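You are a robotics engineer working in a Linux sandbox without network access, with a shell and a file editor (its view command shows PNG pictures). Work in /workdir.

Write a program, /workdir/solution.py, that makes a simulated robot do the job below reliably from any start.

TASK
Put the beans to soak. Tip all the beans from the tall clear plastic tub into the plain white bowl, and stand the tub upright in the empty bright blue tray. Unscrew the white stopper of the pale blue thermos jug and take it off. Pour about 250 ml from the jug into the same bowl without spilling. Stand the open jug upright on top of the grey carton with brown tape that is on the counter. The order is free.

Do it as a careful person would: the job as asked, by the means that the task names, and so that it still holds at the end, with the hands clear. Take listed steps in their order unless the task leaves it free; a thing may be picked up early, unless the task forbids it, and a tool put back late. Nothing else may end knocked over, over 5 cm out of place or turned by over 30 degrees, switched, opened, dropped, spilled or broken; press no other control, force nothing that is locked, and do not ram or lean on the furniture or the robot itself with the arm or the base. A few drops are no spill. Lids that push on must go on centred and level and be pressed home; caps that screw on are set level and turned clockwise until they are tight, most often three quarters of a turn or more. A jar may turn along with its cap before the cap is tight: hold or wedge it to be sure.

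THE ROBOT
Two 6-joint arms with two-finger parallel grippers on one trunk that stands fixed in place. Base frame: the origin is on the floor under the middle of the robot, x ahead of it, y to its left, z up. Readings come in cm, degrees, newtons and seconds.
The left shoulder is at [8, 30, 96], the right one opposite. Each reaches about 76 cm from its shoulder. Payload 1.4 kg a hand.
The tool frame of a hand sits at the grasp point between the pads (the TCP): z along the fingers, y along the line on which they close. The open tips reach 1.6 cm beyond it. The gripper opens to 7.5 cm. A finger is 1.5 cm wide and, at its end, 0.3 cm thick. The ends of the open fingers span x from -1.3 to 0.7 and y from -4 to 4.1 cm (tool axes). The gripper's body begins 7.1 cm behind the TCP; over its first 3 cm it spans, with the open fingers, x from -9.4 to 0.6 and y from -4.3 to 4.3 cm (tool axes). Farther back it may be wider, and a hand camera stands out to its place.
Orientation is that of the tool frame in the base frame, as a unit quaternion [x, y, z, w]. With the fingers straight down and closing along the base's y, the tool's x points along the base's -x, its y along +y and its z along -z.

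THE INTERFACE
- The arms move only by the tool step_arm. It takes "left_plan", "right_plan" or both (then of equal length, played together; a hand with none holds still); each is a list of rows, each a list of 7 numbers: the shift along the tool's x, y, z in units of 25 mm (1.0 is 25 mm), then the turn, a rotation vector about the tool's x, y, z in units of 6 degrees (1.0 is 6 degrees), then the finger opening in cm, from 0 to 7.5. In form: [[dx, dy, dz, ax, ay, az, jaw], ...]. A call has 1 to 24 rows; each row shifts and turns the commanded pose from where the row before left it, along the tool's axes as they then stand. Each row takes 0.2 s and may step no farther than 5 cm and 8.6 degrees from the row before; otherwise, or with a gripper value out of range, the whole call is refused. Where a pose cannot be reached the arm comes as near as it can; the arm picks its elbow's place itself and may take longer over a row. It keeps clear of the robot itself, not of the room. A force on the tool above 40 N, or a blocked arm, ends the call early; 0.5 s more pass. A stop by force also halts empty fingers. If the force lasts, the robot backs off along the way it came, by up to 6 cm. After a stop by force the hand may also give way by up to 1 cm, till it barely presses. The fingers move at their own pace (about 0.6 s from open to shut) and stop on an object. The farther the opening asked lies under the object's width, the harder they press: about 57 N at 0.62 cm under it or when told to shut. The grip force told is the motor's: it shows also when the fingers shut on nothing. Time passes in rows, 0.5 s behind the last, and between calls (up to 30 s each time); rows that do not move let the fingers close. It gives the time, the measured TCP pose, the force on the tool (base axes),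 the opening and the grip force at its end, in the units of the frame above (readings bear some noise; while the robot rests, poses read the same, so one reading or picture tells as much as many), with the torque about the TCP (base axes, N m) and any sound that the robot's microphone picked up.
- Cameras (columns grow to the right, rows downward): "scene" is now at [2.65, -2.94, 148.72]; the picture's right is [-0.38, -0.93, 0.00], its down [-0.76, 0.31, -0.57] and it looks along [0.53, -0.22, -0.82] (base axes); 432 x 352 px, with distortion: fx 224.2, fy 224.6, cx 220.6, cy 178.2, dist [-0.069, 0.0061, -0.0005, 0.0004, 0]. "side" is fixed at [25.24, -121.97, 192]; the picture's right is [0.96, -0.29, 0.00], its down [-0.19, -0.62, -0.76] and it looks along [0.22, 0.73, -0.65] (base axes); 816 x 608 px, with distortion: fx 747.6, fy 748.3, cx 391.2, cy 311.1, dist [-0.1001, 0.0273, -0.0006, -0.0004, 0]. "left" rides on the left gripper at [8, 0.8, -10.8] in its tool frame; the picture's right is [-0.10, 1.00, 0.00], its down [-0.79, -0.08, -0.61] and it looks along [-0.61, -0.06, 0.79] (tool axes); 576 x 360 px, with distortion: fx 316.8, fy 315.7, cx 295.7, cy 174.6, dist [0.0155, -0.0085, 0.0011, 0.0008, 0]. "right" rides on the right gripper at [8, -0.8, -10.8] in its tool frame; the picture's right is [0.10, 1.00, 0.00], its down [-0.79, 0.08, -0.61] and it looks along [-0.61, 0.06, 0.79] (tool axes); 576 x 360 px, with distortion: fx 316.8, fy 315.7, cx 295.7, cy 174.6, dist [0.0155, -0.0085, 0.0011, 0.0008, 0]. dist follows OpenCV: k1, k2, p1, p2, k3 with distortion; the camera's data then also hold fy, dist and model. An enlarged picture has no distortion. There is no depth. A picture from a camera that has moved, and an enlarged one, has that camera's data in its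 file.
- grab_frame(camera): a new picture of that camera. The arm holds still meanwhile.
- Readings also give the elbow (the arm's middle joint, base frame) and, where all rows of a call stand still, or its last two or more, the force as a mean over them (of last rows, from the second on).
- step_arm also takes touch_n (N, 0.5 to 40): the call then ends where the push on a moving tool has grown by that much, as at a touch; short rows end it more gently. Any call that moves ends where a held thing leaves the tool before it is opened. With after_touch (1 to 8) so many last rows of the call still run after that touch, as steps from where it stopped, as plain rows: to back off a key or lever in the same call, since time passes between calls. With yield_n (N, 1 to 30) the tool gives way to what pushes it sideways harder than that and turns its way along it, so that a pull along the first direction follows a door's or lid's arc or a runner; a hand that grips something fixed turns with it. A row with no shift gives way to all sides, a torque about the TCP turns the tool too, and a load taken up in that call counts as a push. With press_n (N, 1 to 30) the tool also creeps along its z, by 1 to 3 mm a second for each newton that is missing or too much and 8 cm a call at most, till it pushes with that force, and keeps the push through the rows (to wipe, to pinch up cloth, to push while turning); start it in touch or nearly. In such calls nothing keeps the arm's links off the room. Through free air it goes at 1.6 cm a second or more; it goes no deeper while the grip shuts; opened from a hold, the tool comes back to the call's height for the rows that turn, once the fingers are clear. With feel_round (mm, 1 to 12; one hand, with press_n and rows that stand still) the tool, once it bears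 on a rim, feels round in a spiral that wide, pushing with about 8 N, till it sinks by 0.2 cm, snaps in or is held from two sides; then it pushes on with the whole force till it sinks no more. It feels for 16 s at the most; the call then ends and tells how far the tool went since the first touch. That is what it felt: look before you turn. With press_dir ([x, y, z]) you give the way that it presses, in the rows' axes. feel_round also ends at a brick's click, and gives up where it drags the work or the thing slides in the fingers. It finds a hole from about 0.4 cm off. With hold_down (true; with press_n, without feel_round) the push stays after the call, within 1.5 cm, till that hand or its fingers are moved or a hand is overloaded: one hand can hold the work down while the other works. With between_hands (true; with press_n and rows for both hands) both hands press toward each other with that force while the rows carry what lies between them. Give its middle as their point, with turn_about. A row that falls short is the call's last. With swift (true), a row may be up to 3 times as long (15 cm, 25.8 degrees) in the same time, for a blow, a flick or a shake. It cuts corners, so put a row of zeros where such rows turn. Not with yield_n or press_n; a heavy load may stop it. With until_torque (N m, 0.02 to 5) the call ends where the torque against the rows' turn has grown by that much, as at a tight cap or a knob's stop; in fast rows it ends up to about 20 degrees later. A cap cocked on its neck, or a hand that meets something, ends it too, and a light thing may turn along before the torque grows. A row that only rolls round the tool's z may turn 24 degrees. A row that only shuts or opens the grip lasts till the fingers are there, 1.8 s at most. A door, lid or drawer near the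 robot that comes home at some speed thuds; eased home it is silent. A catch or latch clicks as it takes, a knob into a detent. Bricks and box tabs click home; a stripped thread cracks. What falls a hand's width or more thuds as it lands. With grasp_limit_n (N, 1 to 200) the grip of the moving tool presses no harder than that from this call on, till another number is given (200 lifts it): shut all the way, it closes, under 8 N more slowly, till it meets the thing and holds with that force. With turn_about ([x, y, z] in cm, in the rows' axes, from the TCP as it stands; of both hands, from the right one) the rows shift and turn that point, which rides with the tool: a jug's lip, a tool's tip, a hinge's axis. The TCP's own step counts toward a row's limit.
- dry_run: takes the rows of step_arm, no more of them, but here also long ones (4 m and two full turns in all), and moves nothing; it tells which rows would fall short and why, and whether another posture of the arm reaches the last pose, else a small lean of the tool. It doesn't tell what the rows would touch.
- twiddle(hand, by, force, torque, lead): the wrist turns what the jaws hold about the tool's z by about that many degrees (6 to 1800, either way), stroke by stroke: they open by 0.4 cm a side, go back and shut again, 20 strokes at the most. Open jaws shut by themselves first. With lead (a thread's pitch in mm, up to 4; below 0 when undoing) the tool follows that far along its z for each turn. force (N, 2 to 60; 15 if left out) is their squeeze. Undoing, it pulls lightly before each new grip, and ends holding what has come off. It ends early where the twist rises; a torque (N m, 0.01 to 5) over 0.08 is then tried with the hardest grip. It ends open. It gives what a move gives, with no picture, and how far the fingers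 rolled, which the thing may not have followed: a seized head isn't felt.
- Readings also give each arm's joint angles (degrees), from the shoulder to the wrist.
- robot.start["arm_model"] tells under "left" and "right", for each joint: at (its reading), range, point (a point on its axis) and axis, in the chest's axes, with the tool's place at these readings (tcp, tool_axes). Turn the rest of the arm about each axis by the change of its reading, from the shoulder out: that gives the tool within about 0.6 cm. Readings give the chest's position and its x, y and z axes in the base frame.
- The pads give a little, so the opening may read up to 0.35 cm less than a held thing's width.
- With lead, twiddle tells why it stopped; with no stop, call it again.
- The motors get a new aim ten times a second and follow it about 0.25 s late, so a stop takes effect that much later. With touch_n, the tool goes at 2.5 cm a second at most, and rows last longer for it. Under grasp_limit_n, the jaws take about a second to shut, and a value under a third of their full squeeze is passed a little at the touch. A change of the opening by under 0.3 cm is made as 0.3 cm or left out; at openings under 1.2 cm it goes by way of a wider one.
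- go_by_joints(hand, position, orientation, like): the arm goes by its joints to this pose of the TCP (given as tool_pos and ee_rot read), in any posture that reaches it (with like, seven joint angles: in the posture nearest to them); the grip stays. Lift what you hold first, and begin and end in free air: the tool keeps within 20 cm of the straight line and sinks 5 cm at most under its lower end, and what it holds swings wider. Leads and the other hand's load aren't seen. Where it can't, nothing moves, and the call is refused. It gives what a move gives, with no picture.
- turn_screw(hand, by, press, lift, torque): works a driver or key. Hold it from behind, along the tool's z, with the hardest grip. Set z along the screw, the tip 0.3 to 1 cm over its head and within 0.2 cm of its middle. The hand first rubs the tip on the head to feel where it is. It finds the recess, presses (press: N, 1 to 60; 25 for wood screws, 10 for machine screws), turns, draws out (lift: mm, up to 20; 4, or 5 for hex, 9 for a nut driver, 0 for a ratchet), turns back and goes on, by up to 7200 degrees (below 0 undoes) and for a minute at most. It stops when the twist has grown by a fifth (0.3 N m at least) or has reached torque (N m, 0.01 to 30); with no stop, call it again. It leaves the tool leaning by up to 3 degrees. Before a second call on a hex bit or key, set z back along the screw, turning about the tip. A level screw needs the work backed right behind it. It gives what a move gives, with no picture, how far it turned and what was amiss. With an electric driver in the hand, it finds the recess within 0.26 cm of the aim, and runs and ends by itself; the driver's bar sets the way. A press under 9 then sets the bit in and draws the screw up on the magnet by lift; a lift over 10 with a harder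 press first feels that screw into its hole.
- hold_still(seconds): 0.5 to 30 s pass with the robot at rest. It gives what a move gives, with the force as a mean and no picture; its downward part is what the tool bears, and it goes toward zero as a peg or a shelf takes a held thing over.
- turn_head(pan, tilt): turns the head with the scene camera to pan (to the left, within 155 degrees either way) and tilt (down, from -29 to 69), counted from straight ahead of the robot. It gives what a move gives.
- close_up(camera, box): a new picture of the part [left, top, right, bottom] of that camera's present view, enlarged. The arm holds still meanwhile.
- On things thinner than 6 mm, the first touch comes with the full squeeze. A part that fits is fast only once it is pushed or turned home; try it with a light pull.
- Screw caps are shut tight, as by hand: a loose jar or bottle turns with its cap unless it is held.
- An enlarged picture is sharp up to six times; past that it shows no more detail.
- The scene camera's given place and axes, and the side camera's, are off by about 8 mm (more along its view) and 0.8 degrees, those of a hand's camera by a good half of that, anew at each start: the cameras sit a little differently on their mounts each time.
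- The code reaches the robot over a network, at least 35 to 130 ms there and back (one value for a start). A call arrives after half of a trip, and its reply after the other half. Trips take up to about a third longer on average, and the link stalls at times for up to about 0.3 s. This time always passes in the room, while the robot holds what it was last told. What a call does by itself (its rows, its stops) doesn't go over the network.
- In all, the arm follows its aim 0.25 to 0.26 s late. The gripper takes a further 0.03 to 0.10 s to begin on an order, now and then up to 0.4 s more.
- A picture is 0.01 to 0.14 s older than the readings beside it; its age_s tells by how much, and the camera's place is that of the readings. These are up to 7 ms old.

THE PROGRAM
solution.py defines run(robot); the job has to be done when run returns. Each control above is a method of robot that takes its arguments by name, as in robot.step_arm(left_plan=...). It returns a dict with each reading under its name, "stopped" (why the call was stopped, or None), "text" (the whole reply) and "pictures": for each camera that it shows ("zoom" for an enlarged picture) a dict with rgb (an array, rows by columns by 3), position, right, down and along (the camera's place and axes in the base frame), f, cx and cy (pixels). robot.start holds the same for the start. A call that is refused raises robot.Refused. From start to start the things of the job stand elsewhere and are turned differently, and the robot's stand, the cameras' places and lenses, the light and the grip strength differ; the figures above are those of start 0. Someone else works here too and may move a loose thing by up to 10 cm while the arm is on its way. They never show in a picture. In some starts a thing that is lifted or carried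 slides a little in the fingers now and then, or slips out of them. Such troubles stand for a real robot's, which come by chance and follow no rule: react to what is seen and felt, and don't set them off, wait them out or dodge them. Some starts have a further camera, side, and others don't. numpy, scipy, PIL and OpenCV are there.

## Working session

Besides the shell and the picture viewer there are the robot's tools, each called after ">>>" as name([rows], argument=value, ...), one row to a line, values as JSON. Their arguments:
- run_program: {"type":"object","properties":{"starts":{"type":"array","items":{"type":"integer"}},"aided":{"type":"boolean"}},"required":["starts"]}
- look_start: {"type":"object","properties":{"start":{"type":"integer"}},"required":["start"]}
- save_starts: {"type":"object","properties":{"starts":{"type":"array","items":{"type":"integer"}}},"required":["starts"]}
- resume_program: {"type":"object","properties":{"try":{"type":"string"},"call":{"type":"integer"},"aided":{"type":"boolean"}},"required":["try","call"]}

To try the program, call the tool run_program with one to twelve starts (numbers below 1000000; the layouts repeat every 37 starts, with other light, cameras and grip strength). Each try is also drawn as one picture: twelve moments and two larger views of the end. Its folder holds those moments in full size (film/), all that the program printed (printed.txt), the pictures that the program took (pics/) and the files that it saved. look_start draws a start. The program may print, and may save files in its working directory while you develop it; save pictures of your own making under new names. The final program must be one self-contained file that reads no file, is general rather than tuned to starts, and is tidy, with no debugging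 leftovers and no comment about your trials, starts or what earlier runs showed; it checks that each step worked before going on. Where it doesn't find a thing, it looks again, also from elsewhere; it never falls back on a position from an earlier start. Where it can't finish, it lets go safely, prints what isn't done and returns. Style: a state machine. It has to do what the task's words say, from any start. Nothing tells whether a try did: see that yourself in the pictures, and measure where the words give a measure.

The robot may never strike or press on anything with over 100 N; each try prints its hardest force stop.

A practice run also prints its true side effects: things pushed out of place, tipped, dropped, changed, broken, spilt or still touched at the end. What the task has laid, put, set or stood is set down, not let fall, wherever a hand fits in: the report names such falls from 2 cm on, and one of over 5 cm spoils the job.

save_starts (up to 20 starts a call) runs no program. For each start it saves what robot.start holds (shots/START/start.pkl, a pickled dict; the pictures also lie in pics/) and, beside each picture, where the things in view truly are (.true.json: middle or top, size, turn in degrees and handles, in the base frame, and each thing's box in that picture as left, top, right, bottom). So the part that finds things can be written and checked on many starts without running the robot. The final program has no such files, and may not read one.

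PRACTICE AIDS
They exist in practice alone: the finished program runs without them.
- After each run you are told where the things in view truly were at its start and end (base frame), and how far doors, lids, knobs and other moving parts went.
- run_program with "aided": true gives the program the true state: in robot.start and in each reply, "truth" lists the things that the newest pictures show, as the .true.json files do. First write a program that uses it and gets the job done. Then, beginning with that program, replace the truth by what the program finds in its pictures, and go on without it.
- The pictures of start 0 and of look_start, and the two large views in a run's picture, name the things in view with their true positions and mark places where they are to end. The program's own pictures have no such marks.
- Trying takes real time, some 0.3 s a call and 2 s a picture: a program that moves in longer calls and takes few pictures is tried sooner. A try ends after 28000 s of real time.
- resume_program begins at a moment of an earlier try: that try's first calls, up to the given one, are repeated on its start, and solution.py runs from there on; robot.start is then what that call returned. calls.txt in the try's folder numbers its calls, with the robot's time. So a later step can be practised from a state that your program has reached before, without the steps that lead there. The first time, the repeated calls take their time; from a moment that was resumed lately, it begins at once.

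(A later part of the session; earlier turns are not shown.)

View /tmp/endm.png

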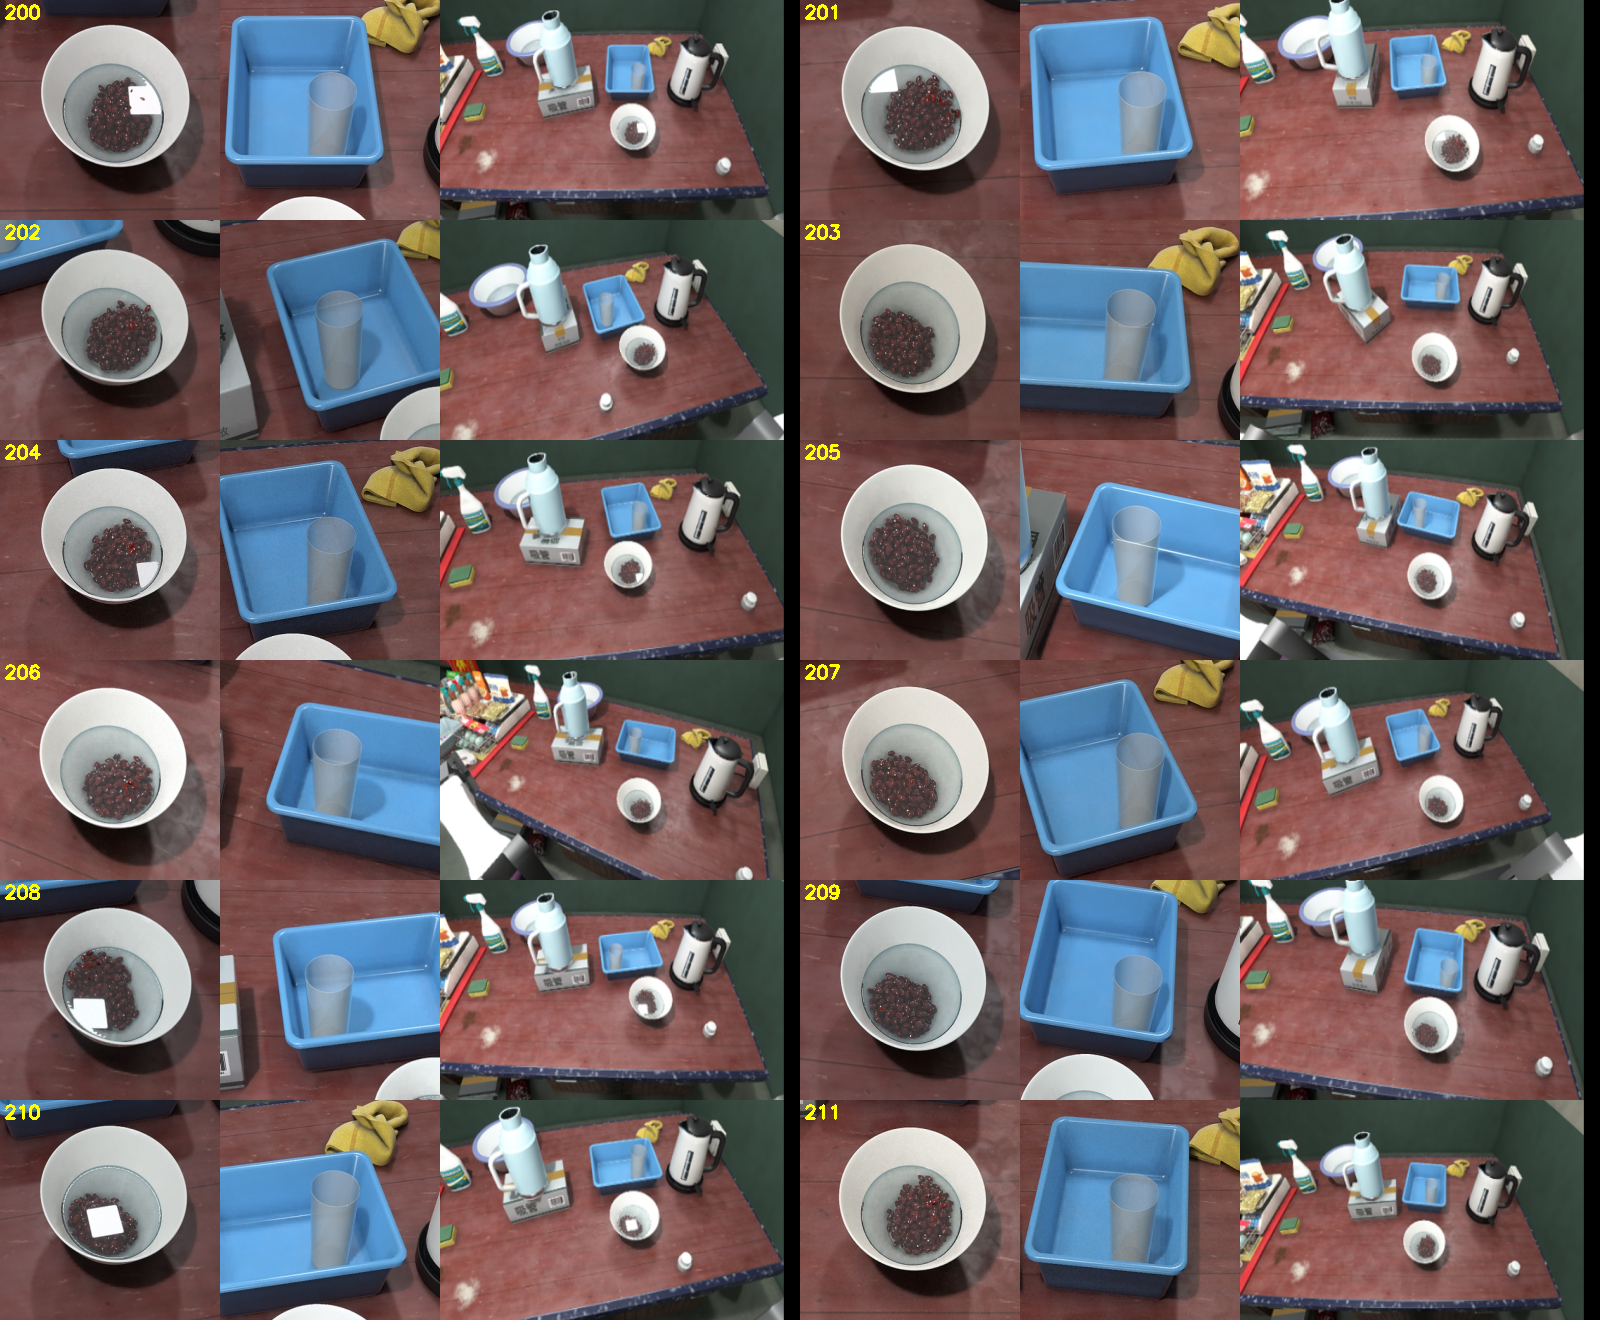

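>>> run_program(starts=[212,213,214,215,216,217,218,219,220,221,222,223])

```text
start 212: the program ran to its end; ended at 685 s after 600 calls; force stops 0; side effects: none; picture: runs/040_start212/film.png
truly, at the start (base frame, cm): bean tub middle [46.3, -48.0, 90.5], turned 173.0 degrees; noodle bowl middle [41.2, -22.8, 89.2], turned 91.0 degrees; blue tray top [79.0, -19.0, 85.3], turned 0.0 degrees; thermos jug middle [50.0, 21.6, 97.1], turned -78.0 degrees; spare straw carton middle [75.1, 10.3, 89.5], turned 17.0 degrees; thermos stopper middle [49.4, 24.5, 109.3], turned -78.0 degrees; kettle switch middle [61.6, -50.2, 88.8], turned to 0.0 degrees (shut 0.0, open 14.0); stock drawer middle [50.6, 12.7, 70.4], slid to 0.0 (shut 0.0, open 33.0); tool drawer middle [50.6, -43.8, 70.4], slid to 0.0 (shut 0.0, open 33.0)
truly, at the end (base frame, cm): bean tub middle [76.1, -20.8, 90.8], turned -134.0 degrees; noodle bowl middle [41.2, -22.8, 89.2], turned 91.0 degrees; blue tray top [78.5, -19.0, 85.3], turned 1.0 degrees; thermos jug middle [72.9, 12.8, 106.0], turned 109.0 degrees; spare straw carton middle [75.1, 10.3, 89.5], turned 17.0 degrees; large preserved egg middle [48.8, 80.4, 92.5], turned -95.0 degrees; wiping cloth middle [38.1, 91.6, 86.5], its own corners [[35.0, 88.1, 85.3], [29.4, 96.3, 86.4], [40.9, 103.8, 86.6], [39.4, 84.0, 87.4]], 48% lying open
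truly, parts that move: kettle switch turns from 0 (shut) to 14 (open) degrees: 0 at the start, 0 to 0 on the way, 0 at the end; stock drawer slides from 0 (shut) to 330 (open) mm: 0 at the start, 0 to 0 on the way, 0 at the end; tool drawer slides from 0 (shut) to 330 (open) mm: 0 at the start, 0 to 0 on the way, 0 at the end; bag drawer slides from 0 (shut) to 330 (open) mm: 0 at the start, 0 to 0 on the way, 0 at the end; kettle lid turns from 0 (shut) to 82 (open) degrees: -0 at the start, -0 to -0 on the way, -0 at the end
hold_jug: the left hand does not see the jug
The bowl holds 265 ml.

start 213: the program ran to its end; ended at 561 s after 483 calls; force stops 0; side effects: none; picture: runs/040_start213/film.png
truly, at the start (base frame, cm): bean tub middle [46.9, -35.0, 90.5], turned -104.0 degrees; noodle bowl middle [41.0, -4.1, 89.2], turned -98.0 degrees; blue tray top [79.0, -9.0, 85.3], turned 0.0 degrees; thermos jug middle [44.2, 28.0, 97.1], turned 108.0 degrees; spare straw carton middle [75.1, 19.4, 89.5], turned 167.0 degrees; kettle switch middle [61.6, -40.2, 88.8], turned to 0.0 degrees (shut 0.0, open 14.0); tool drawer middle [50.6, -33.8, 70.4], slid to 0.0 (shut 0.0, open 33.0); thermos stopper middle [45.1, 25.2, 109.3], turned 108.0 degrees; stock drawer middle [50.6, 22.7, 70.4], slid to 0.0 (shut 0.0, open 33.0); kettle middle [71.5, -41.3, 96.4], turned -110.0 degrees; kettle base middle [72.6, -38.3, 86.1], turned -110.0 degrees; kettle lid middle [72.5, -38.7, 106.5], turned to -0.0 degrees (shut 0.0, open 82.0)
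truly, at the end (base frame, cm): bean tub middle [79.1, -14.4, 90.8], turned -33.0 degrees; noodle bowl middle [41.0, -4.1, 89.2], turned -98.0 degrees; blue tray top [79.0, -9.0, 85.3], turned 0.0 degrees; thermos jug middle [70.6, 24.6, 106.1], turned 122.0 degrees; spare straw carton middle [75.1, 19.4, 89.5], turned 167.0 degrees; thermos stopper middle [36.9, -53.8, 87.3], turned 172.0 degrees
truly, parts that move: kettle switch turns from 0 (shut) to 14 (open) degrees: 0 at the start, 0 to 0 on the way, 0 at the end; tool drawer slides from 0 (shut) to 330 (open) mm: 0 at the start, 0 to 0 on the way, 0 at the end; stock drawer slides from 0 (shut) to 330 (open) mm: 0 at the start, 0 to 0 on the way, 0 at the end; kettle lid turns from 0 (shut) to 82 (open) degrees: -0 at the start, -0 to -0 on the way, -0 at the end
The bowl holds 265 ml.

start 214: the program ran to its end; ended at 516 s after 408 calls; force stops 0; side effects: none; picture: runs/040_start214/film.png
truly, at the start (base frame, cm): bean tub middle [39.4, -42.5, 90.5], turned -29.0 degrees; noodle bowl middle [46.2, -14.2, 89.2], turned -44.0 degrees; blue tray top [79.7, -11.4, 85.3], turned -81.0 degrees; thermos jug middle [42.4, 21.4, 97.1], turned 30.0 degrees; spare straw carton middle [78.8, 12.7, 89.5], turned 1.0 degrees; thermos stopper middle [39.8, 19.9, 109.3], turned 30.0 degrees; tool drawer middle [55.6, -38.8, 70.4], slid to 0.0 (shut 0.0, open 33.0); stock drawer middle [55.6, 17.7, 70.4], slid to 0.0 (shut 0.0, open 33.0); bag drawer middle [55.7, 69.0, 70.5], slid to 0.0 (shut 0.0, open 33.0); kettle switch middle [66.6, -45.2, 88.8], turned to 0.0 degrees (shut 0.0, open 14.0); sponge middle [67.0, 68.0, 86.6]
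truly, at the end (base frame, cm): bean tub middle [75.7, -17.7, 90.8], turned 65.0 degrees; noodle bowl middle [46.2, -14.2, 89.2], turned -44.0 degrees; blue tray top [79.6, -12.4, 85.3], turned -80.0 degrees; thermos jug middle [75.8, 15.6, 106.0], turned 127.0 degrees; spare straw carton middle [78.8, 12.7, 89.5], turned 1.0 degrees; thermos stopper middle [44.3, -57.0, 87.3], turned 163.0 degrees
truly, parts that move: tool drawer slides from 0 (shut) to 330 (open) mm: 0 at the start, 0 to 0 on the way, 0 at the end; stock drawer slides from 0 (shut) to 330 (open) mm: 0 at the start, 0 to 0 on the way, 0 at the end; bag drawer slides from 0 (shut) to 330 (open) mm: 0 at the start, 0 to 0 on the way, 0 at the end; kettle switch turns from 0 (shut) to 14 (open) degrees: 0 at the start, 0 to 0 on the way, 0 at the end; kettle lid turns from 0 (shut) to 82 (open) degrees: -0 at the start, -0 to -0 on the way, -0 at the end
The bowl holds 265 ml.
place_tub: the right arm was stopped in row 3 (right hand): the held thing left the tool; the commanded pose is now the measured one

start 215: the program ran to its end; ended at 628 s after 546 calls; force stops 0; side effects: none; picture: runs/040_start215/film.png
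truly, at the start (base frame, cm): bean tub middle [54.8, -38.1, 90.5], turned -169.0 degrees; noodle bowl middle [46.5, -15.1, 89.2], turned -98.0 degrees; blue tray top [80.1, -12.4, 85.3], turned -17.0 degrees; thermos jug middle [49.2, 7.3, 97.1], turned -100.0 degrees; spare straw carton middle [70.9, 24.2, 89.5], turned -71.0 degrees; stock drawer middle [50.6, 12.7, 70.4], slid to 0.0 (shut 0.0, open 33.0); tool drawer middle [50.6, -43.8, 70.4], slid to 0.0 (shut 0.0, open 33.0); thermos stopper middle [49.7, 10.2, 109.3], turned -100.0 degrees; kettle switch middle [61.6, -50.2, 88.8], turned to 0.0 degrees (shut 0.0, open 14.0); sponge middle [62.0, 63.0, 86.6]; kettle middle [71.5, -51.3, 96.4], turned -110.0 degrees; kettle base middle [72.6, -48.3, 86.1], turned -110.0 degrees
truly, at the end (base frame, cm): bean tub middle [76.5, -18.4, 90.8], turned -131.0 degrees; noodle bowl middle [46.5, -15.1, 89.2], turned -98.0 degrees; blue tray top [80.2, -12.4, 85.3], turned -18.0 degrees; thermos jug middle [69.4, 26.2, 106.0], turned 142.0 degrees; spare straw carton middle [70.9, 24.2, 89.5], turned -71.0 degrees; thermos stopper middle [38.7, -53.1, 87.3], turned 122.0 degrees; large preserved egg middle [48.8, 80.4, 92.5], turned -95.0 degrees; wiping cloth middle [38.1, 91.6, 86.5], its own corners [[35.0, 88.1, 85.3], [29.4, 96.3, 86.4], [40.9, 103.8, 86.6], [39.4, 84.0, 87.4]], 48% lying open
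truly, parts that move: stock drawer slides from 0 (shut) to 330 (open) mm: 0 at the start, 0 to 0 on the way, 0 at the end; tool drawer slides from 0 (shut) to 330 (open) mm: 0 at the start, 0 to 0 on the way, 0 at the end; kettle switch turns from 0 (shut) to 14 (open) degrees: 0 at the start, 0 to 0 on the way, 0 at the end; bag drawer slides from 0 (shut) to 330 (open) mm: 0 at the start, 0 to 0 on the way, 0 at the end; kettle lid turns from 0 (shut) to 82 (open) degrees: -0 at the start, -0 to -0 on the way, -0 at the end; spray bottle trigger turns from 0 (shut) to 20 (open) degrees: -0 at the start, -0 to -0 on the way, -0 at the end
The bowl holds 232 ml.

start 216: the program ran to its end; ended at 545 s after 459 calls; force stops 0; side effects: none; picture: runs/040_start216/film.png
truly, at the start (base frame, cm): bean tub middle [40.5, -43.9, 90.5], turned 101.0 degrees; noodle bowl middle [47.7, -11.4, 89.2], turned -94.0 degrees; blue tray top [79.6, -12.9, 85.3], turned 171.0 degrees; thermos jug middle [39.9, 22.0, 97.1], turned 126.0 degrees; spare straw carton middle [79.2, 30.7, 89.5], turned -81.0 degrees; stock drawer middle [55.6, 17.7, 70.4], slid to 0.0 (shut 0.0, open 33.0); thermos stopper middle [41.7, 19.6, 109.3], turned 126.0 degrees; tool drawer middle [55.6, -38.8, 70.4], slid to 0.0 (shut 0.0, open 33.0); kettle switch middle [66.6, -45.2, 88.8], turned to 0.0 degrees (shut 0.0, open 14.0); sponge middle [67.0, 68.0, 86.6]; bag drawer middle [55.7, 69.0, 70.5], slid to 0.0 (shut 0.0, open 33.0)
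truly, at the end (base frame, cm): bean tub middle [75.0, -19.5, 90.8], turned 153.0 degrees; noodle bowl middle [47.7, -11.4, 89.2], turned -94.0 degrees; blue tray top [79.5, -13.0, 85.3], turned 170.0 degrees; thermos jug middle [74.0, 34.6, 106.0], turned 116.0 degrees; spare straw carton middle [79.2, 30.7, 89.5], turned -81.0 degrees
truly, parts that move: stock drawer slides from 0 (shut) to 330 (open) mm: 0 at the start, 0 to 0 on the way, 0 at the end; tool drawer slides from 0 (shut) to 330 (open) mm: 0 at the start, 0 to 0 on the way, 0 at the end; kettle switch turns from 0 (shut) to 14 (open) degrees: 0 at the start, 0 to 0 on the way, 0 at the end; bag drawer slides from 0 (shut) to 330 (open) mm: 0 at the start, 0 to 0 on the way, 0 at the end; kettle lid turns from 0 (shut) to 82 (open) degrees: -0 at the start, -0 to -0 on the way, -0 at the end; spray bottle trigger turns from 0 (shut) to 20 (open) degrees: -0 at the start, -0 to -0 on the way, -0 at the end
The bowl holds 260 ml.

start 217: the program ran to its end; ended at 621 s after 551 calls; force stops 0; side effects: none; picture: runs/040_start217/film.png
truly, at the start (base frame, cm): bean tub middle [51.4, -59.9, 90.5], turned -103.0 degrees; noodle bowl middle [55.6, -36.4, 89.2], turned 88.0 degrees; blue tray top [79.0, -39.0, 85.3], turned 0.0 degrees; thermos jug middle [37.2, -12.3, 97.1], turned 75.0 degrees; spare straw carton middle [69.4, 8.5, 89.5], turned -89.0 degrees; bag drawer middle [50.7, 44.0, 70.5], slid to 0.0 (shut 0.0, open 33.0); sponge middle [62.0, 43.0, 86.6]; tool drawer middle [50.6, -63.8, 70.4], slid to 0.0 (shut 0.0, open 33.0); delivery note middle [50.8, 65.7, 85.0], its own corners [[44.6, 72.7, 85.0], [44.6, 58.7, 85.0], [57.1, 58.7, 85.1],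 [57.1, 72.7, 85.0]], 100% lying open; small preserved egg middle [48.5, 66.8, 87.2], turned 89.0 degrees; wiping cloth middle [38.1, 71.6, 86.5], its own corners [[35.0, 68.1, 85.3], [29.4, 76.3, 86.4], [40.9, 83.8, 86.6], [39.4, 64.0, 87.4]], 48% lying open; kettle switch middle [61.6, -70.2, 88.8], turned to 0.0 degrees (shut 0.0, open 14.0); stock drawer middle [50.6, -7.3, 70.4], slid to 0.0 (shut 0.0, open 33.0); large egg box middle [52.6, 70.9, 91.4], turned -95.0 degrees; small egg box lid middle [51.1, 71.5, 89.3], turned to -0.0 degrees (shut 0.0, open 170.0); large egg box lid middle [52.6, 70.9, 94.8], turned to -0.0 degrees (shut 0.0, open 170.0)
truly, at the end (base frame, cm): bean tub middle [77.8, -29.4, 90.8], turned -64.0 degrees; noodle bowl middle [55.6, -36.4, 89.2], turned 88.0 degrees; blue tray top [78.8, -38.9, 85.3], turned 1.0 degrees; thermos jug middle [67.4, 2.4, 106.0], turned -100.0 degrees; spare straw carton middle [69.4, 8.5, 89.5], turned -89.0 degrees; wiping cloth middle [38.1, 71.6, 86.5], its own corners [[35.0, 68.1, 85.3], [29.4, 76.3, 86.4], [40.9, 83.8, 86.6], [39.4, 64.0, 87.4]], 48% lying open; small preserved egg middle [48.5, 66.8, 87.2], turned 89.0 degrees; large egg box lid middle [52.6, 70.9, 94.8], turned to -0.0 degrees (shut 0.0, open 170.0); small egg box lid middle [51.1, 71.5, 89.3], turned to -0.0 degrees (shut 0.0, open 170.0); large egg box middle [52.6, 70.9, 91.4], turned -95.0 degrees
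truly, parts that move: bag drawer slides from 0 (shut) to 330 (open) mm: 0 at the start, 0 to 0 on the way, 0 at the end; tool drawer slides from 0 (shut) to 330 (open) mm: 0 at the start, 0 to 0 on the way, 0 at the end; kettle switch turns from 0 (shut) to 14 (open) degrees: 0 at the start, 0 to 0 on the way, 0 at the end; stock drawer slides from 0 (shut) to 330 (open) mm: 0 at the start, 0 to 0 on the way, 0 at the end; small egg box lid turns from 0 (shut) to 170 (open) degrees: -0 at the start, -0 to -0 on the way, -0 at the end; large egg box lid turns from 0 (shut) to 170 (open) degrees: -0 at the start, -0 to -0 on the way, -0 at the end; kettle lid turns from 0 (shut) to 82 (open) degrees: -0 at the start, -0 to -0 on the way, -0 at the end
The bowl holds 241 ml.

start 218: the program ran to its end; ended at 601 s after 554 calls; force stops 0; side effects: none; picture: runs/040_start218/film.png
truly, at the start (base frame, cm): bean tub middle [43.6, -52.7, 90.5], turned 173.0 degrees; noodle bowl middle [42.6, -18.5, 89.2], turned -144.0 degrees; blue tray top [82.0, -13.3, 85.3], turned 87.0 degrees; thermos jug middle [42.0, 11.8, 97.1], turned -101.0 degrees; spare straw carton middle [69.6, 29.2, 89.5], turned 168.0 degrees; thermos stopper middle [42.6, 14.7, 109.3], turned -101.0 degrees; stock drawer middle [50.6, 12.7, 70.4], slid to 0.0 (shut 0.0, open 33.0); tool drawer middle [50.6, -43.8, 70.4], slid to 0.0 (shut 0.0, open 33.0); kettle switch middle [61.6, -50.2, 88.8], turned to 0.0 degrees (shut 0.0, open 14.0); sponge middle [62.0, 63.0, 86.6]
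truly, at the end (base frame, cm): bean tub middle [74.1, -7.7, 90.8], turned -119.0 degrees; noodle bowl middle [42.6, -18.5, 89.2], turned -144.0 degrees; blue tray top [81.9, -13.3, 85.3], turned 87.0 degrees; thermos jug middle [66.5, 32.0, 106.0], turned 121.0 degrees; spare straw carton middle [69.6, 29.2, 89.5], turned 168.0 degrees; thermos stopper middle [38.5, -71.5, 87.3], turned 131.0 degrees
truly, parts that move: stock drawer slides from 0 (shut) to 330 (open) mm: 0 at the start, 0 to 0 on the way, 0 at the end; tool drawer slides from 0 (shut) to 330 (open) mm: 0 at the start, 0 to 0 on the way, 0 at the end; kettle switch turns from 0 (shut) to 14 (open) degrees: 0 at the start, 0 to 0 on the way, 0 at the end; bag drawer slides from 0 (shut) to 330 (open) mm: 0 at the start, 0 to 0 on the way, 0 at the end; kettle lid turns from 0 (shut) to 82 (open) degrees: -0 at the start, -0 to -0 on the way, -0 at the end; spray bottle trigger turns from 0 (shut) to 20 (open) degrees: -0 at the start, -0 to -0 on the way, -0 at the end
hold_jug: the left hand does not see the jug
The bowl holds 246 ml.

start 219: the program ran to its end; ended at 597 s after 538 calls; force stops 0; side effects: none; picture: runs/040_start219/film.png
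truly, at the start (base frame, cm): bean tub middle [51.6, -62.3, 90.5], turned 72.0 degrees; noodle bowl middle [51.7, -31.6, 89.2], turned 153.0 degrees; blue tray top [82.6, -22.0, 85.3], turned 14.0 degrees; thermos jug middle [37.8, -3.6, 97.1], turned 69.0 degrees; spare straw carton middle [69.6, 10.8, 89.5], turned 88.0 degrees; sponge middle [62.0, 53.0, 86.6]; bag drawer middle [50.7, 54.0, 70.5], slid to 0.0 (shut 0.0, open 33.0); tool drawer middle [50.6, -53.8, 70.4], slid to 0.0 (shut 0.0, open 33.0); stock drawer middle [50.6, 2.7, 70.4], slid to 0.0 (shut 0.0, open 33.0); kettle switch middle [61.6, -60.2, 88.8], turned to 0.0 degrees (shut 0.0, open 14.0); large preserved egg middle [48.8, 70.4, 92.5], turned -95.0 degrees; thermos stopper middle [36.8, -6.4, 109.3], turned 69.0 degrees; small preserved egg middle [53.7, 71.7, 87.2], turned 90.0 degrees
truly, at the end (base frame, cm): bean tub middle [78.1, -16.7, 90.8], turned 124.0 degrees; noodle bowl middle [51.7, -31.6, 89.2], turned 153.0 degrees; blue tray top [82.6, -22.0, 85.3], turned 14.0 degrees; thermos jug middle [67.5, 2.3, 106.1], turned -99.0 degrees; spare straw carton middle [69.6, 10.8, 89.5], turned 88.0 degrees; wiping cloth middle [38.1, 81.6, 86.5], its own corners [[35.0, 78.1, 85.3], [29.4, 86.3, 86.4], [40.9, 93.8, 86.6], [39.4, 74.0, 87.4]], 48% lying open; large preserved egg middle [48.8, 70.4, 92.5], turned -95.0 degrees; large preserved egg middle [49.3, 75.8, 92.5], turned 85.0 degrees; small preserved egg middle [48.5, 76.8, 87.2], turned 89.0 degrees; large preserved egg middle [49.7, 81.2, 92.5], turned -96.0 degrees; large egg box lid middle [52.6, 80.9, 94.8], turned to -0.0 degrees (shut 0.0, open 170.0); small preserved egg middle [48.4, 81.7, 87.2], turned -90.0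 degrees
truly, parts that move: bag drawer slides from 0 (shut) to 330 (open) mm: 0 at the start, 0 to 0 on the way, 0 at the end; tool drawer slides from 0 (shut) to 330 (open) mm: 0 at the start, 0 to 0 on the way, 0 at the end; stock drawer slides from 0 (shut) to 330 (open) mm: 0 at the start, 0 to 0 on the way, 0 at the end; kettle switch turns from 0 (shut) to 14 (open) degrees: 0 at the start, 0 to 0 on the way, 0 at the end; large egg box lid turns from 0 (shut) to 170 (open) degrees: -0 at the start, -0 to -0 on the way, -0 at the end; kettle lid turns from 0 (shut) to 82 (open) degrees: -0 at the start, -0 to -0 on the way, -0 at the end
The bowl holds 246 ml.

start 220: the program ran to its end; ended at 518 s after 461 calls; force stops 0; side effects: none; picture: runs/040_start220/film.png
truly, at the start (base frame, cm): bean tub middle [54.6, -28.8, 90.5], turned -77.0 degrees; noodle bowl middle [45.1, -5.4, 89.2], turned 37.0 degrees; blue tray top [79.0, 1.0, 85.3], turned 0.0 degrees; thermos jug middle [49.2, 33.4, 97.1], turned -36.0 degrees; spare straw carton middle [80.8, 30.7, 89.5], turned 10.0 degrees; kettle switch middle [61.6, -30.2, 88.8], turned to 0.0 degrees (shut 0.0, open 14.0); tool drawer middle [50.6, -23.8, 70.4], slid to 0.0 (shut 0.0, open 33.0); stock drawer middle [50.6, 32.7, 70.4], slid to 0.0 (shut 0.0, open 33.0); thermos stopper middle [46.8, 35.1, 109.3], turned -36.0 degrees; kettle middle [71.5, -31.3, 96.4], turned -110.0 degrees; kettle base middle [72.6, -28.3, 86.1], turned -110.0 degrees; kettle lid middle [72.5, -28.7, 106.5], turned to -0.0 degrees (shut 0.0, open 82.0)
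truly, at the end (base frame, cm): bean tub middle [75.9, -4.4, 90.8], turned 0.0 degrees; noodle bowl middle [45.1, -5.4, 89.2], turned 37.0 degrees; blue tray top [79.0, 1.0, 85.3], turned 0.0 degrees; thermos jug middle [77.2, 33.1, 106.1], turned 128.0 degrees; spare straw carton middle [80.8, 30.7, 89.5], turned 10.0 degrees; thermos stopper middle [38.5, -37.1, 87.3], turned 141.0 degrees
truly, parts that move: kettle switch turns from 0 (shut) to 14 (open) degrees: 0 at the start, 0 to 0 on the way, 0 at the end; tool drawer slides from 0 (shut) to 330 (open) mm: 0 at the start, 0 to 0 on the way, 0 at the end; stock drawer slides from 0 (shut) to 330 (open) mm: 0 at the start, 0 to 0 on the way, 0 at the end; kettle lid turns from 0 (shut) to 82 (open) degrees: -0 at the start, -0 to -0 on the way, -0 at the end
The bowl holds 255 ml.

start 221: the program ran to its end; ended at 763 s after 827 calls; force stops 0; side effects: bean tub tipped; picture: runs/040_start221/film.png
truly, at the start (base frame, cm): bean tub middle [41.7, -50.4, 90.5], turned 85.0 degrees; noodle bowl middle [49.0, -28.2, 89.2], turned 3.0 degrees; blue tray top [79.0, -19.0, 85.3], turned 0.0 degrees; thermos jug middle [41.8, 23.5, 97.1], turned 47.0 degrees; spare straw carton middle [69.6, 14.1, 89.5], turned 160.0 degrees; thermos stopper middle [39.8, 21.3, 109.3], turned 47.0 degrees; tool drawer middle [50.6, -43.8, 70.4], slid to 0.0 (shut 0.0, open 33.0); sponge middle [62.0, 63.0, 86.6]; stock drawer middle [50.6, 12.7, 70.4], slid to 0.0 (shut 0.0, open 33.0); kettle switch middle [61.6, -50.2, 88.8], turned to 0.0 degrees (shut 0.0, open 14.0); large preserved egg middle [48.8, 80.4, 92.5], turned -95.0 degrees; small preserved egg middle [53.7, 81.7, 87.2],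 turned 90.0 degrees
truly, at the end (base frame, cm): bean tub middle [43.4, -49.0, 88.4], turned 13.0 degrees; noodle bowl middle [49.0, -28.2, 89.2], turned 3.0 degrees; blue tray top [79.0, -19.0, 85.3], turned 0.0 degrees; thermos jug middle [55.7, -58.7, 97.1], turned -82.0 degrees; spare straw carton middle [69.6, 14.1, 89.5], turned 160.0 degrees; thermos stopper middle [43.6, 55.1, 87.3], turned -166.0 degrees; large preserved egg middle [48.8, 80.4, 92.5], turned -95.0 degrees
truly, parts that move: tool drawer slides from 0 (shut) to 330 (open) mm: 0 at the start, 0 to 0 on the way, 0 at the end; stock drawer slides from 0 (shut) to 330 (open) mm: 0 at the start, 0 to 0 on the way, 0 at the end; kettle switch turns from 0 (shut) to 14 (open) degrees: 0 at the start, 0 to 0 on the way, -0 at the end; bag drawer slides from 0 (shut) to 330 (open) mm: 0 at the start, 0 to 0 on the way, 0 at the end; kettle lid turns from 0 (shut) to 82 (open) degrees: -0 at the start, -0 to -0 on the way, -0 at the end
The bowl holds 250 ml.
place_jug: the jug does not reach the carton
place_jug: the jug does not reach the carton
place_jug: the jug does not reach the carton
place_jug: the jug does not reach the carton
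place_jug: the jug does not reach the carton
place_jug: the jug does not reach the carton
place_jug: the jug does not reach the carton
take_tub: the tub is not to be seen
take_tub: the tub is not to be seen
take_tub: the tub is not to be seen
take_tub: the tub is not to be seen
take_tub: the tub is not to be seen
take_tub: the tub is not to be seen
take_tub: the tub is not to be seen
Not done: the jug does not stand on the carton
Not done: the beans are not all in the bowl
Not done: the tub does not stand in the tray

start 222: the program ran to its end; ended at 598 s after 543 calls; force stops 0; side effects: none; picture: runs/040_start222/film.png
truly, at the start (base frame, cm): bean tub middle [39.1, -57.9, 90.5], turned 19.0 degrees; noodle bowl middle [48.4, -33.1, 89.2], turned -16.0 degrees; blue tray top [86.9, -23.8, 85.3], turned 86.0 degrees; thermos jug middle [45.4, 3.0, 97.1], turned 108.0 degrees; spare straw carton middle [67.1, 8.0, 89.5], turned -101.0 degrees; bag drawer middle [50.7, 54.0, 70.5], slid to 0.0 (shut 0.0, open 33.0); sponge middle [62.0, 53.0, 86.6]; tool drawer middle [50.6, -53.8, 70.4], slid to 0.0 (shut 0.0, open 33.0); stock drawer middle [50.6, 2.7, 70.4], slid to 0.0 (shut 0.0, open 33.0); thermos stopper middle [46.3, 0.2, 109.3], turned 108.0 degrees; kettle switch middle [61.6, -60.2, 88.8], turned to 0.0 degrees (shut 0.0, open 14.0); large preserved egg middle [48.8, 70.4, 92.5], turned -95.0 degrees; small preserved egg middle [53.7, 71.7, 87.2], turned 90.0 degrees
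truly, at the end (base frame, cm): bean tub middle [79.2, -23.8, 90.8], turned 67.0 degrees; noodle bowl middle [48.4, -33.1, 89.2], turned -16.0 degrees; blue tray top [86.8, -23.8, 85.3], turned 86.0 degrees; thermos jug middle [64.9, 2.3, 106.0], turned -90.0 degrees; spare straw carton middle [67.1, 8.0, 89.5], turned -101.0 degrees; wiping cloth middle [38.1, 81.6, 86.5], its own corners [[35.0, 78.1, 85.3], [29.4, 86.3, 86.4], [40.9, 93.8, 86.6], [39.4, 74.0, 87.4]], 48% lying open; large preserved egg middle [48.8, 70.4, 92.5], turned -95.0 degrees; large preserved egg middle [49.3, 75.8, 92.5], turned 85.0 degrees; large preserved egg middle [49.7, 81.2, 92.5], turned -96.0 degrees
truly, parts that move: bag drawer slides from 0 (shut) to 330 (open) mm: 0 at the start, 0 to 0 on the way, 0 at the end; tool drawer slides from 0 (shut) to 330 (open) mm: 0 at the start, 0 to 0 on the way, 0 at the end; stock drawer slides from 0 (shut) to 330 (open) mm: 0 at the start, 0 to 0 on the way, 0 at the end; kettle switch turns from 0 (shut) to 14 (open) degrees: 0 at the start, 0 to 0 on the way, 0 at the end; large egg box lid turns from 0 (shut) to 170 (open) degrees: -0 at the start, -0 to -0 on the way, -0 at the end; kettle lid turns from 0 (shut) to 82 (open) degrees: -0 at the start, -0 to -0 on the way, -0 at the end
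The bowl holds 265 ml.

start 223: the program ran to its end; ended at 474 s after 386 calls; force stops 0; side effects: none; picture: runs/040_start223/film.png
truly, at the start (base frame, cm): bean tub middle [50.7, -47.7, 90.5], turned -157.0 degrees; noodle bowl middle [50.1, -25.0, 89.2], turned -78.0 degrees; blue tray top [87.9, -25.4, 85.3], turned -83.0 degrees; thermos jug middle [43.3, 8.4, 97.1], turned 52.0 degrees; spare straw carton middle [73.7, 8.6, 89.5], turned -97.0 degrees; tool drawer middle [50.6, -53.8, 70.4], slid to 0.0 (shut 0.0, open 33.0); thermos stopper middle [41.5, 6.0, 109.3], turned 52.0 degrees; bag drawer middle [50.7, 54.0, 70.5], slid to 0.0 (shut 0.0, open 33.0); sponge middle [62.0, 53.0, 86.6]; kettle switch middle [61.6, -60.2, 88.8], turned to 0.0 degrees (shut 0.0, open 14.0); stock drawer middle [50.6, 2.7, 70.4], slid to 0.0 (shut 0.0, open 33.0); kettle middle [71.5, -61.3, 96.4], turned -110.0 degrees; kettle base middle [72.6, -58.3, 86.1], turned -110.0 degrees
truly, at the end (base frame, cm): bean tub middle [79.1, -32.3, 90.8], turned -90.0 degrees; noodle bowl middle [50.1, -25.0, 89.2], turned -78.0 degrees; blue tray top [87.8, -25.5, 85.3], turned -83.0 degrees; thermos jug middle [73.4, 11.1, 106.1], turned 117.0 degrees; spare straw carton middle [73.7, 8.6, 89.5], turned -97.0 degrees; thermos stopper middle [36.1, -65.7, 87.3], turned 112.0 degrees; wiping cloth middle [38.1, 81.6, 86.5], its own corners [[35.0, 78.1, 85.3], [29.4, 86.3, 86.4], [40.9, 93.8, 86.6], [39.4, 74.0, 87.4]], 48% lying open
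truly, parts that move: tool drawer slides from 0 (shut) to 330 (open) mm: 0 at the start, 0 to 0 on the way, 0 at the end; bag drawer slides from 0 (shut) to 330 (open) mm: 0 at the start, 0 to 0 on the way, 0 at the end; kettle switch turns from 0 (shut) to 14 (open) degrees: 0 at the start, 0 to 0 on the way, 0 at the end; stock drawer slides from 0 (shut) to 330 (open) mm: 0 at the start, 0 to 0 on the way, 0 at the end; large egg box lid turns from 0 (shut) to 170 (open) degrees: -0 at the start, -0 to -0 on the way, -0 at the end; kettle lid turns from 0 (shut) to 82 (open) degrees: -0 at the start, -0 to -0 on the way, -0 at the end; spray bottle trigger turns from 0 (shut) to 20 (open) degrees: -0 at the start, -0 to -0 on the way, -0 at the end
The bowl holds 265 ml.
```

View /workdir/runs/040_start221/film.png

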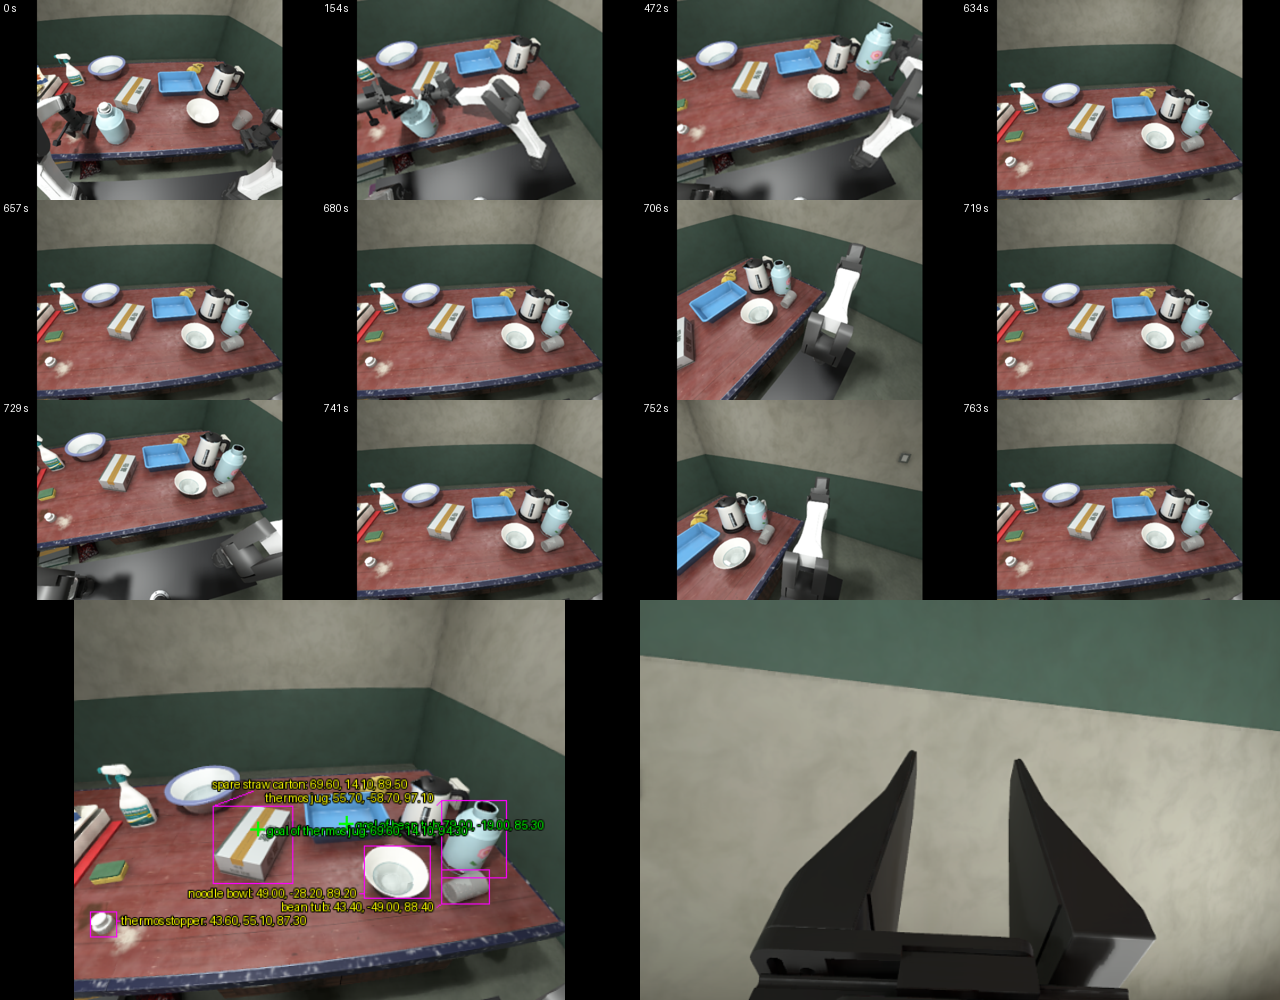

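```bash
cd /workdir; head -5 runs/040_start221/calls.txt | cut -c1-300; wc -l runs/040_start221/calls.txt; ls -d runs/*_start36 runs/*_start73 runs/*_start110 2>/dev/null; tail -32 runs/040_start214/calls.txt | cut -c1-200
```

```text
1 5.7 s step_arm
2 7.8 s step_arm
3 13.5 s step_arm
4 15.5 s step_arm
5 15.6 s grab_frame
827 runs/040_start221/calls.txt
runs/025_start36
runs/030_start110
runs/031_start110
runs/033_start110
377 469.6 s close_up
378 470.0 s close_up
379 470.7 s grab_frame
380 478.6 s step_arm
381 480.0 s step_arm
382 480.9 s go_by_joints
383 481.0 s grab_frame
384 482.6 s close_up
385 484.7 s step_arm
386 485.9 s step_arm
387 487.6 s step_arm
388 488.5 s go_by_joints
389 489.3 s go_by_joints
390 490.2 s go_by_joints
391 491.4 s step_arm
392 492.2 s step_arm
393 493.7 s step_arm
394 495.4 s step_arm
395 496.6 s hold_still
396 497.7 s hold_still
397 498.5 s go_by_joints
398 500.0 s step_arm
399 500.8 s step_arm
400 502.3 s step_arm
401 503.7 s step_arm
402 505.1 s step_arm
403 506.0 s step_arm
404 508.2 s step_arm
405 509.7 s step_arm
406 515.1 s step_arm
407 516.0 s go_by_joints
408 516.2 s close_up
```

```bash
cd /workdir && cat vis.py | head -60; cat layouts.py | head -30; sed -n 1,200p fake.py
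```

```text
import glob,pickle,cv2,numpy as np,time
np.set_printoptions(precision=2,suppress=True,linewidth=200)
src=''.join(open(f).read() for n in (10,20,30,40,50,70,72,74,95) for f in glob.glob(f'/workdir/src/{n}_*.py'))
exec(compile(src,'all','exec'))
from dd import rd
from mont import mont
from layouts import lay
def draw(view,items,s=1,dots=False):
    im=cv2.resize(np.clip(view.rgb,0,255).astype(np.uint8)[:,:,::-1],None,fx=s,fy=s,interpolation=cv2.INTER_CUBIC).copy()
    for pose,model,col in items:
        o=model(carried(inverse(pose),view.eye[None])[0]) if callable(model) else model
        a,b=[(view.pixels(carried(pose,o[:,k]))+.5)*s-.5 for k in (0,1)]
        for p,q in zip(a,b):
            p,q=p+(q-p)*.25,p+(q-p)*.75
            if abs(p).max()<5000: cv2.line(im,tuple(np.round(p*16).astype(int)),tuple(np.round(q*16).astype(int)),col,1,cv2.LINE_AA,4)
    return im
def label(im,t):
    cv2.putText(im,t,(3,14),0,.45,(0,0,0),3); cv2.putText(im,t,(3,14),0,.45,(0,255,255),1); return im
def vw(f):
    d=rd(f); v=View(d['pic'],d['mount']); h=d['tag'].split('_')[0]
    if h in d['arms']: v.eye-=d['arms'][h]['bias']
    return d,v
def ff(run,*ns): return [glob.glob(f'/workdir/runs/{run}/data/{n:03d}_*')[0] for n in ns]
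def world(run,n=None):
    """things and eyes as charted in the survey of that run"""
    fs=sorted(glob.glob(f'/workdir/runs/{run}/data/*wide*'))
    for f in fs:
        d,v=vw(f)
        if d['things']: break
    e=Eyes.__new__(Eyes); e.wide=v; e.face=lambda p:None
    th={n:Thing(*t) for n,t in d['things'].items()}; e.chart(th); return th,e
def room(th,e,*skip): return [s for n,t in th.items() if n not in skip for s in solids_of(n,t)]+e.clutter
import pickle,json,glob,numpy as np
def lay(i):
    s=pickle.load(open(f'/workdir/shots/{i}/start.pkl','rb')); T={}
    for f in glob.glob(f'/workdir/shots/{i}/pics/*.true.json'):
        for t in json.load(open(f))['things']: T[t['name']]=t
    return s,T
"""kinematic stand-in robot for catching plain bugs"""
import sys,os,numpy as np,pickle
from layouts import lay
os.makedirs('/tmp/fk/'+sys.argv[1],exist_ok=True); os.chdir('/tmp/fk/'+sys.argv[1])
exec(open('/workdir/solution.py').read())
class Robot:
    class Refused(Exception): pass
    def __init__(s,i):
        s.fin=0; s.start,s.T=lay(i); s.t=0; s.p={}
        for h in('left','right'):
            T=shift(s.start[h+'_tool_pos']); T[:3,:3]=Rotation.from_quat(s.start[h+'_ee_rot']).as_matrix(); s.p[h]=T
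        s.j={'left':7.5,'right':7.5}
    def rep(s):
        r=dict(t=s.t,stopped=None,truth=list(s.T.values()))
        for h,T in s.p.items():
            a=JOB[0].arms[h=="right"]; T=a.goal if a.load.weight>4 or s.fin else a.command
            r.update({h+'_tool_pos':(origin(T)+a.bias).tolist(),h+'_ee_rot':Rotation.from_matrix(T[:3,:3]).as_quat().tolist(),h+'_opening':s.j[h],h+'_wrist_force':[0,0,0],h+'_finger_force':0.})
        return r
    def step_arm(s,left_plan=None,right_plan=None,**k):
        h='left' if left_plan else 'right'; rows=left_plan or right_plan; assert len(rows)<=24
        for r in rows:
            assert np.linalg.norm(r[:3])<=2 and np.linalg.norm(r[3:6])<=8.6/6; s.t+=.2; s.j[h]=r[6]
        s.t+=.6; return s.rep()
    def go_by_joints(s,hand,position,orientation,like):
        s.t+=.9; s.pend=hand; r=s.rep(); f=sys._getframe(2); T=f.f_locals['goal']; a=f.f_locals['self']
        r.update({hand+'_tool_pos':(origin(T)+a.bias).tolist(),hand+'_ee_rot':Rotation.from_matrix(T[:3,:3]).as_quat().tolist()}); return r
    def turn_head(s,pan,tilt): return s.rep()
    def hold_still(s,seconds): s.t+=seconds; return s.rep()
    def grab_frame(s,camera): return dict(pictures={camera:s.start['pictures'][camera]},truth=list(s.T.values()))
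    def close_up(s,camera,box): return dict(pictures={'zoom':s.start['pictures'][camera]},truth=list(s.T.values()))
r=Robot(int(sys.argv[1])); TH=things_from(r.T)
def ffit(self,model,pose,*a,**k):
    LAST['fit']=(pose,.9); return pose,.9
View.fit=ffit
NAME=lambda look:look.outline.__name__[:-8].split('_')[-1]
Eyes.search=lambda self,look,places:(JOB[0].things.get(NAME(look)) or TH[NAME(look)]).pose
Eyes.scan=lambda self,look,places:(None,0.)
Arm.check_grip=lambda s:None; Arm.laden=property(lambda s:bool(s.load.name)); BY_KNOB.openings=(-1,9); Job.tub_in_tray=lambda s:within(s.things['tray'],TRAY_FLOOR,s.things['tub'].at)
def face(self,p): self.glance()
_chart=Eyes.chart
def chart(self,things):
    _chart(self,things); k=r.T.get('kettle switch'); k=np.array(k.get('centre',k.get('top'))) if k else np.array([61.6,-60,0])
    self.clutter=[solid((k[0]+11,k[1]+1.9),85,107,10.), solid((60,k[1]-35),85,107,1.,(30,5))]
Eyes.chart=chart; Eyes.bare=lambda self,at,r:np.ones(len(at),bool)
Eyes.is_open=lambda self,j:'stopper' in JOB[0].things
W=[0]
def wi(self,b): W[0]=max(W[0],(tilt_of(JOB[0].holder.held)-89)*30); return W[0]
Eyes.water_in=wi; Eyes.beans_in_tub=lambda s,t:False; Eyes.beans_in_bowl=lambda s,t:True
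Job.stopper_rise=lambda s,a:3. if s.unscrewed>560 else 0.
Job.pinch_knob=lambda s,a:a.set_jaw(0.)
keep=lambda *a,**k:0
t0=time.time(); run(r); print(sys.argv[1],JOB[0].holder.hand,'sim %.0f calls %d cpu %.0f'%(r.t,LAST['n'],time.time()-t0),JOB[0].visits[JOB[0].turn_jug])
```

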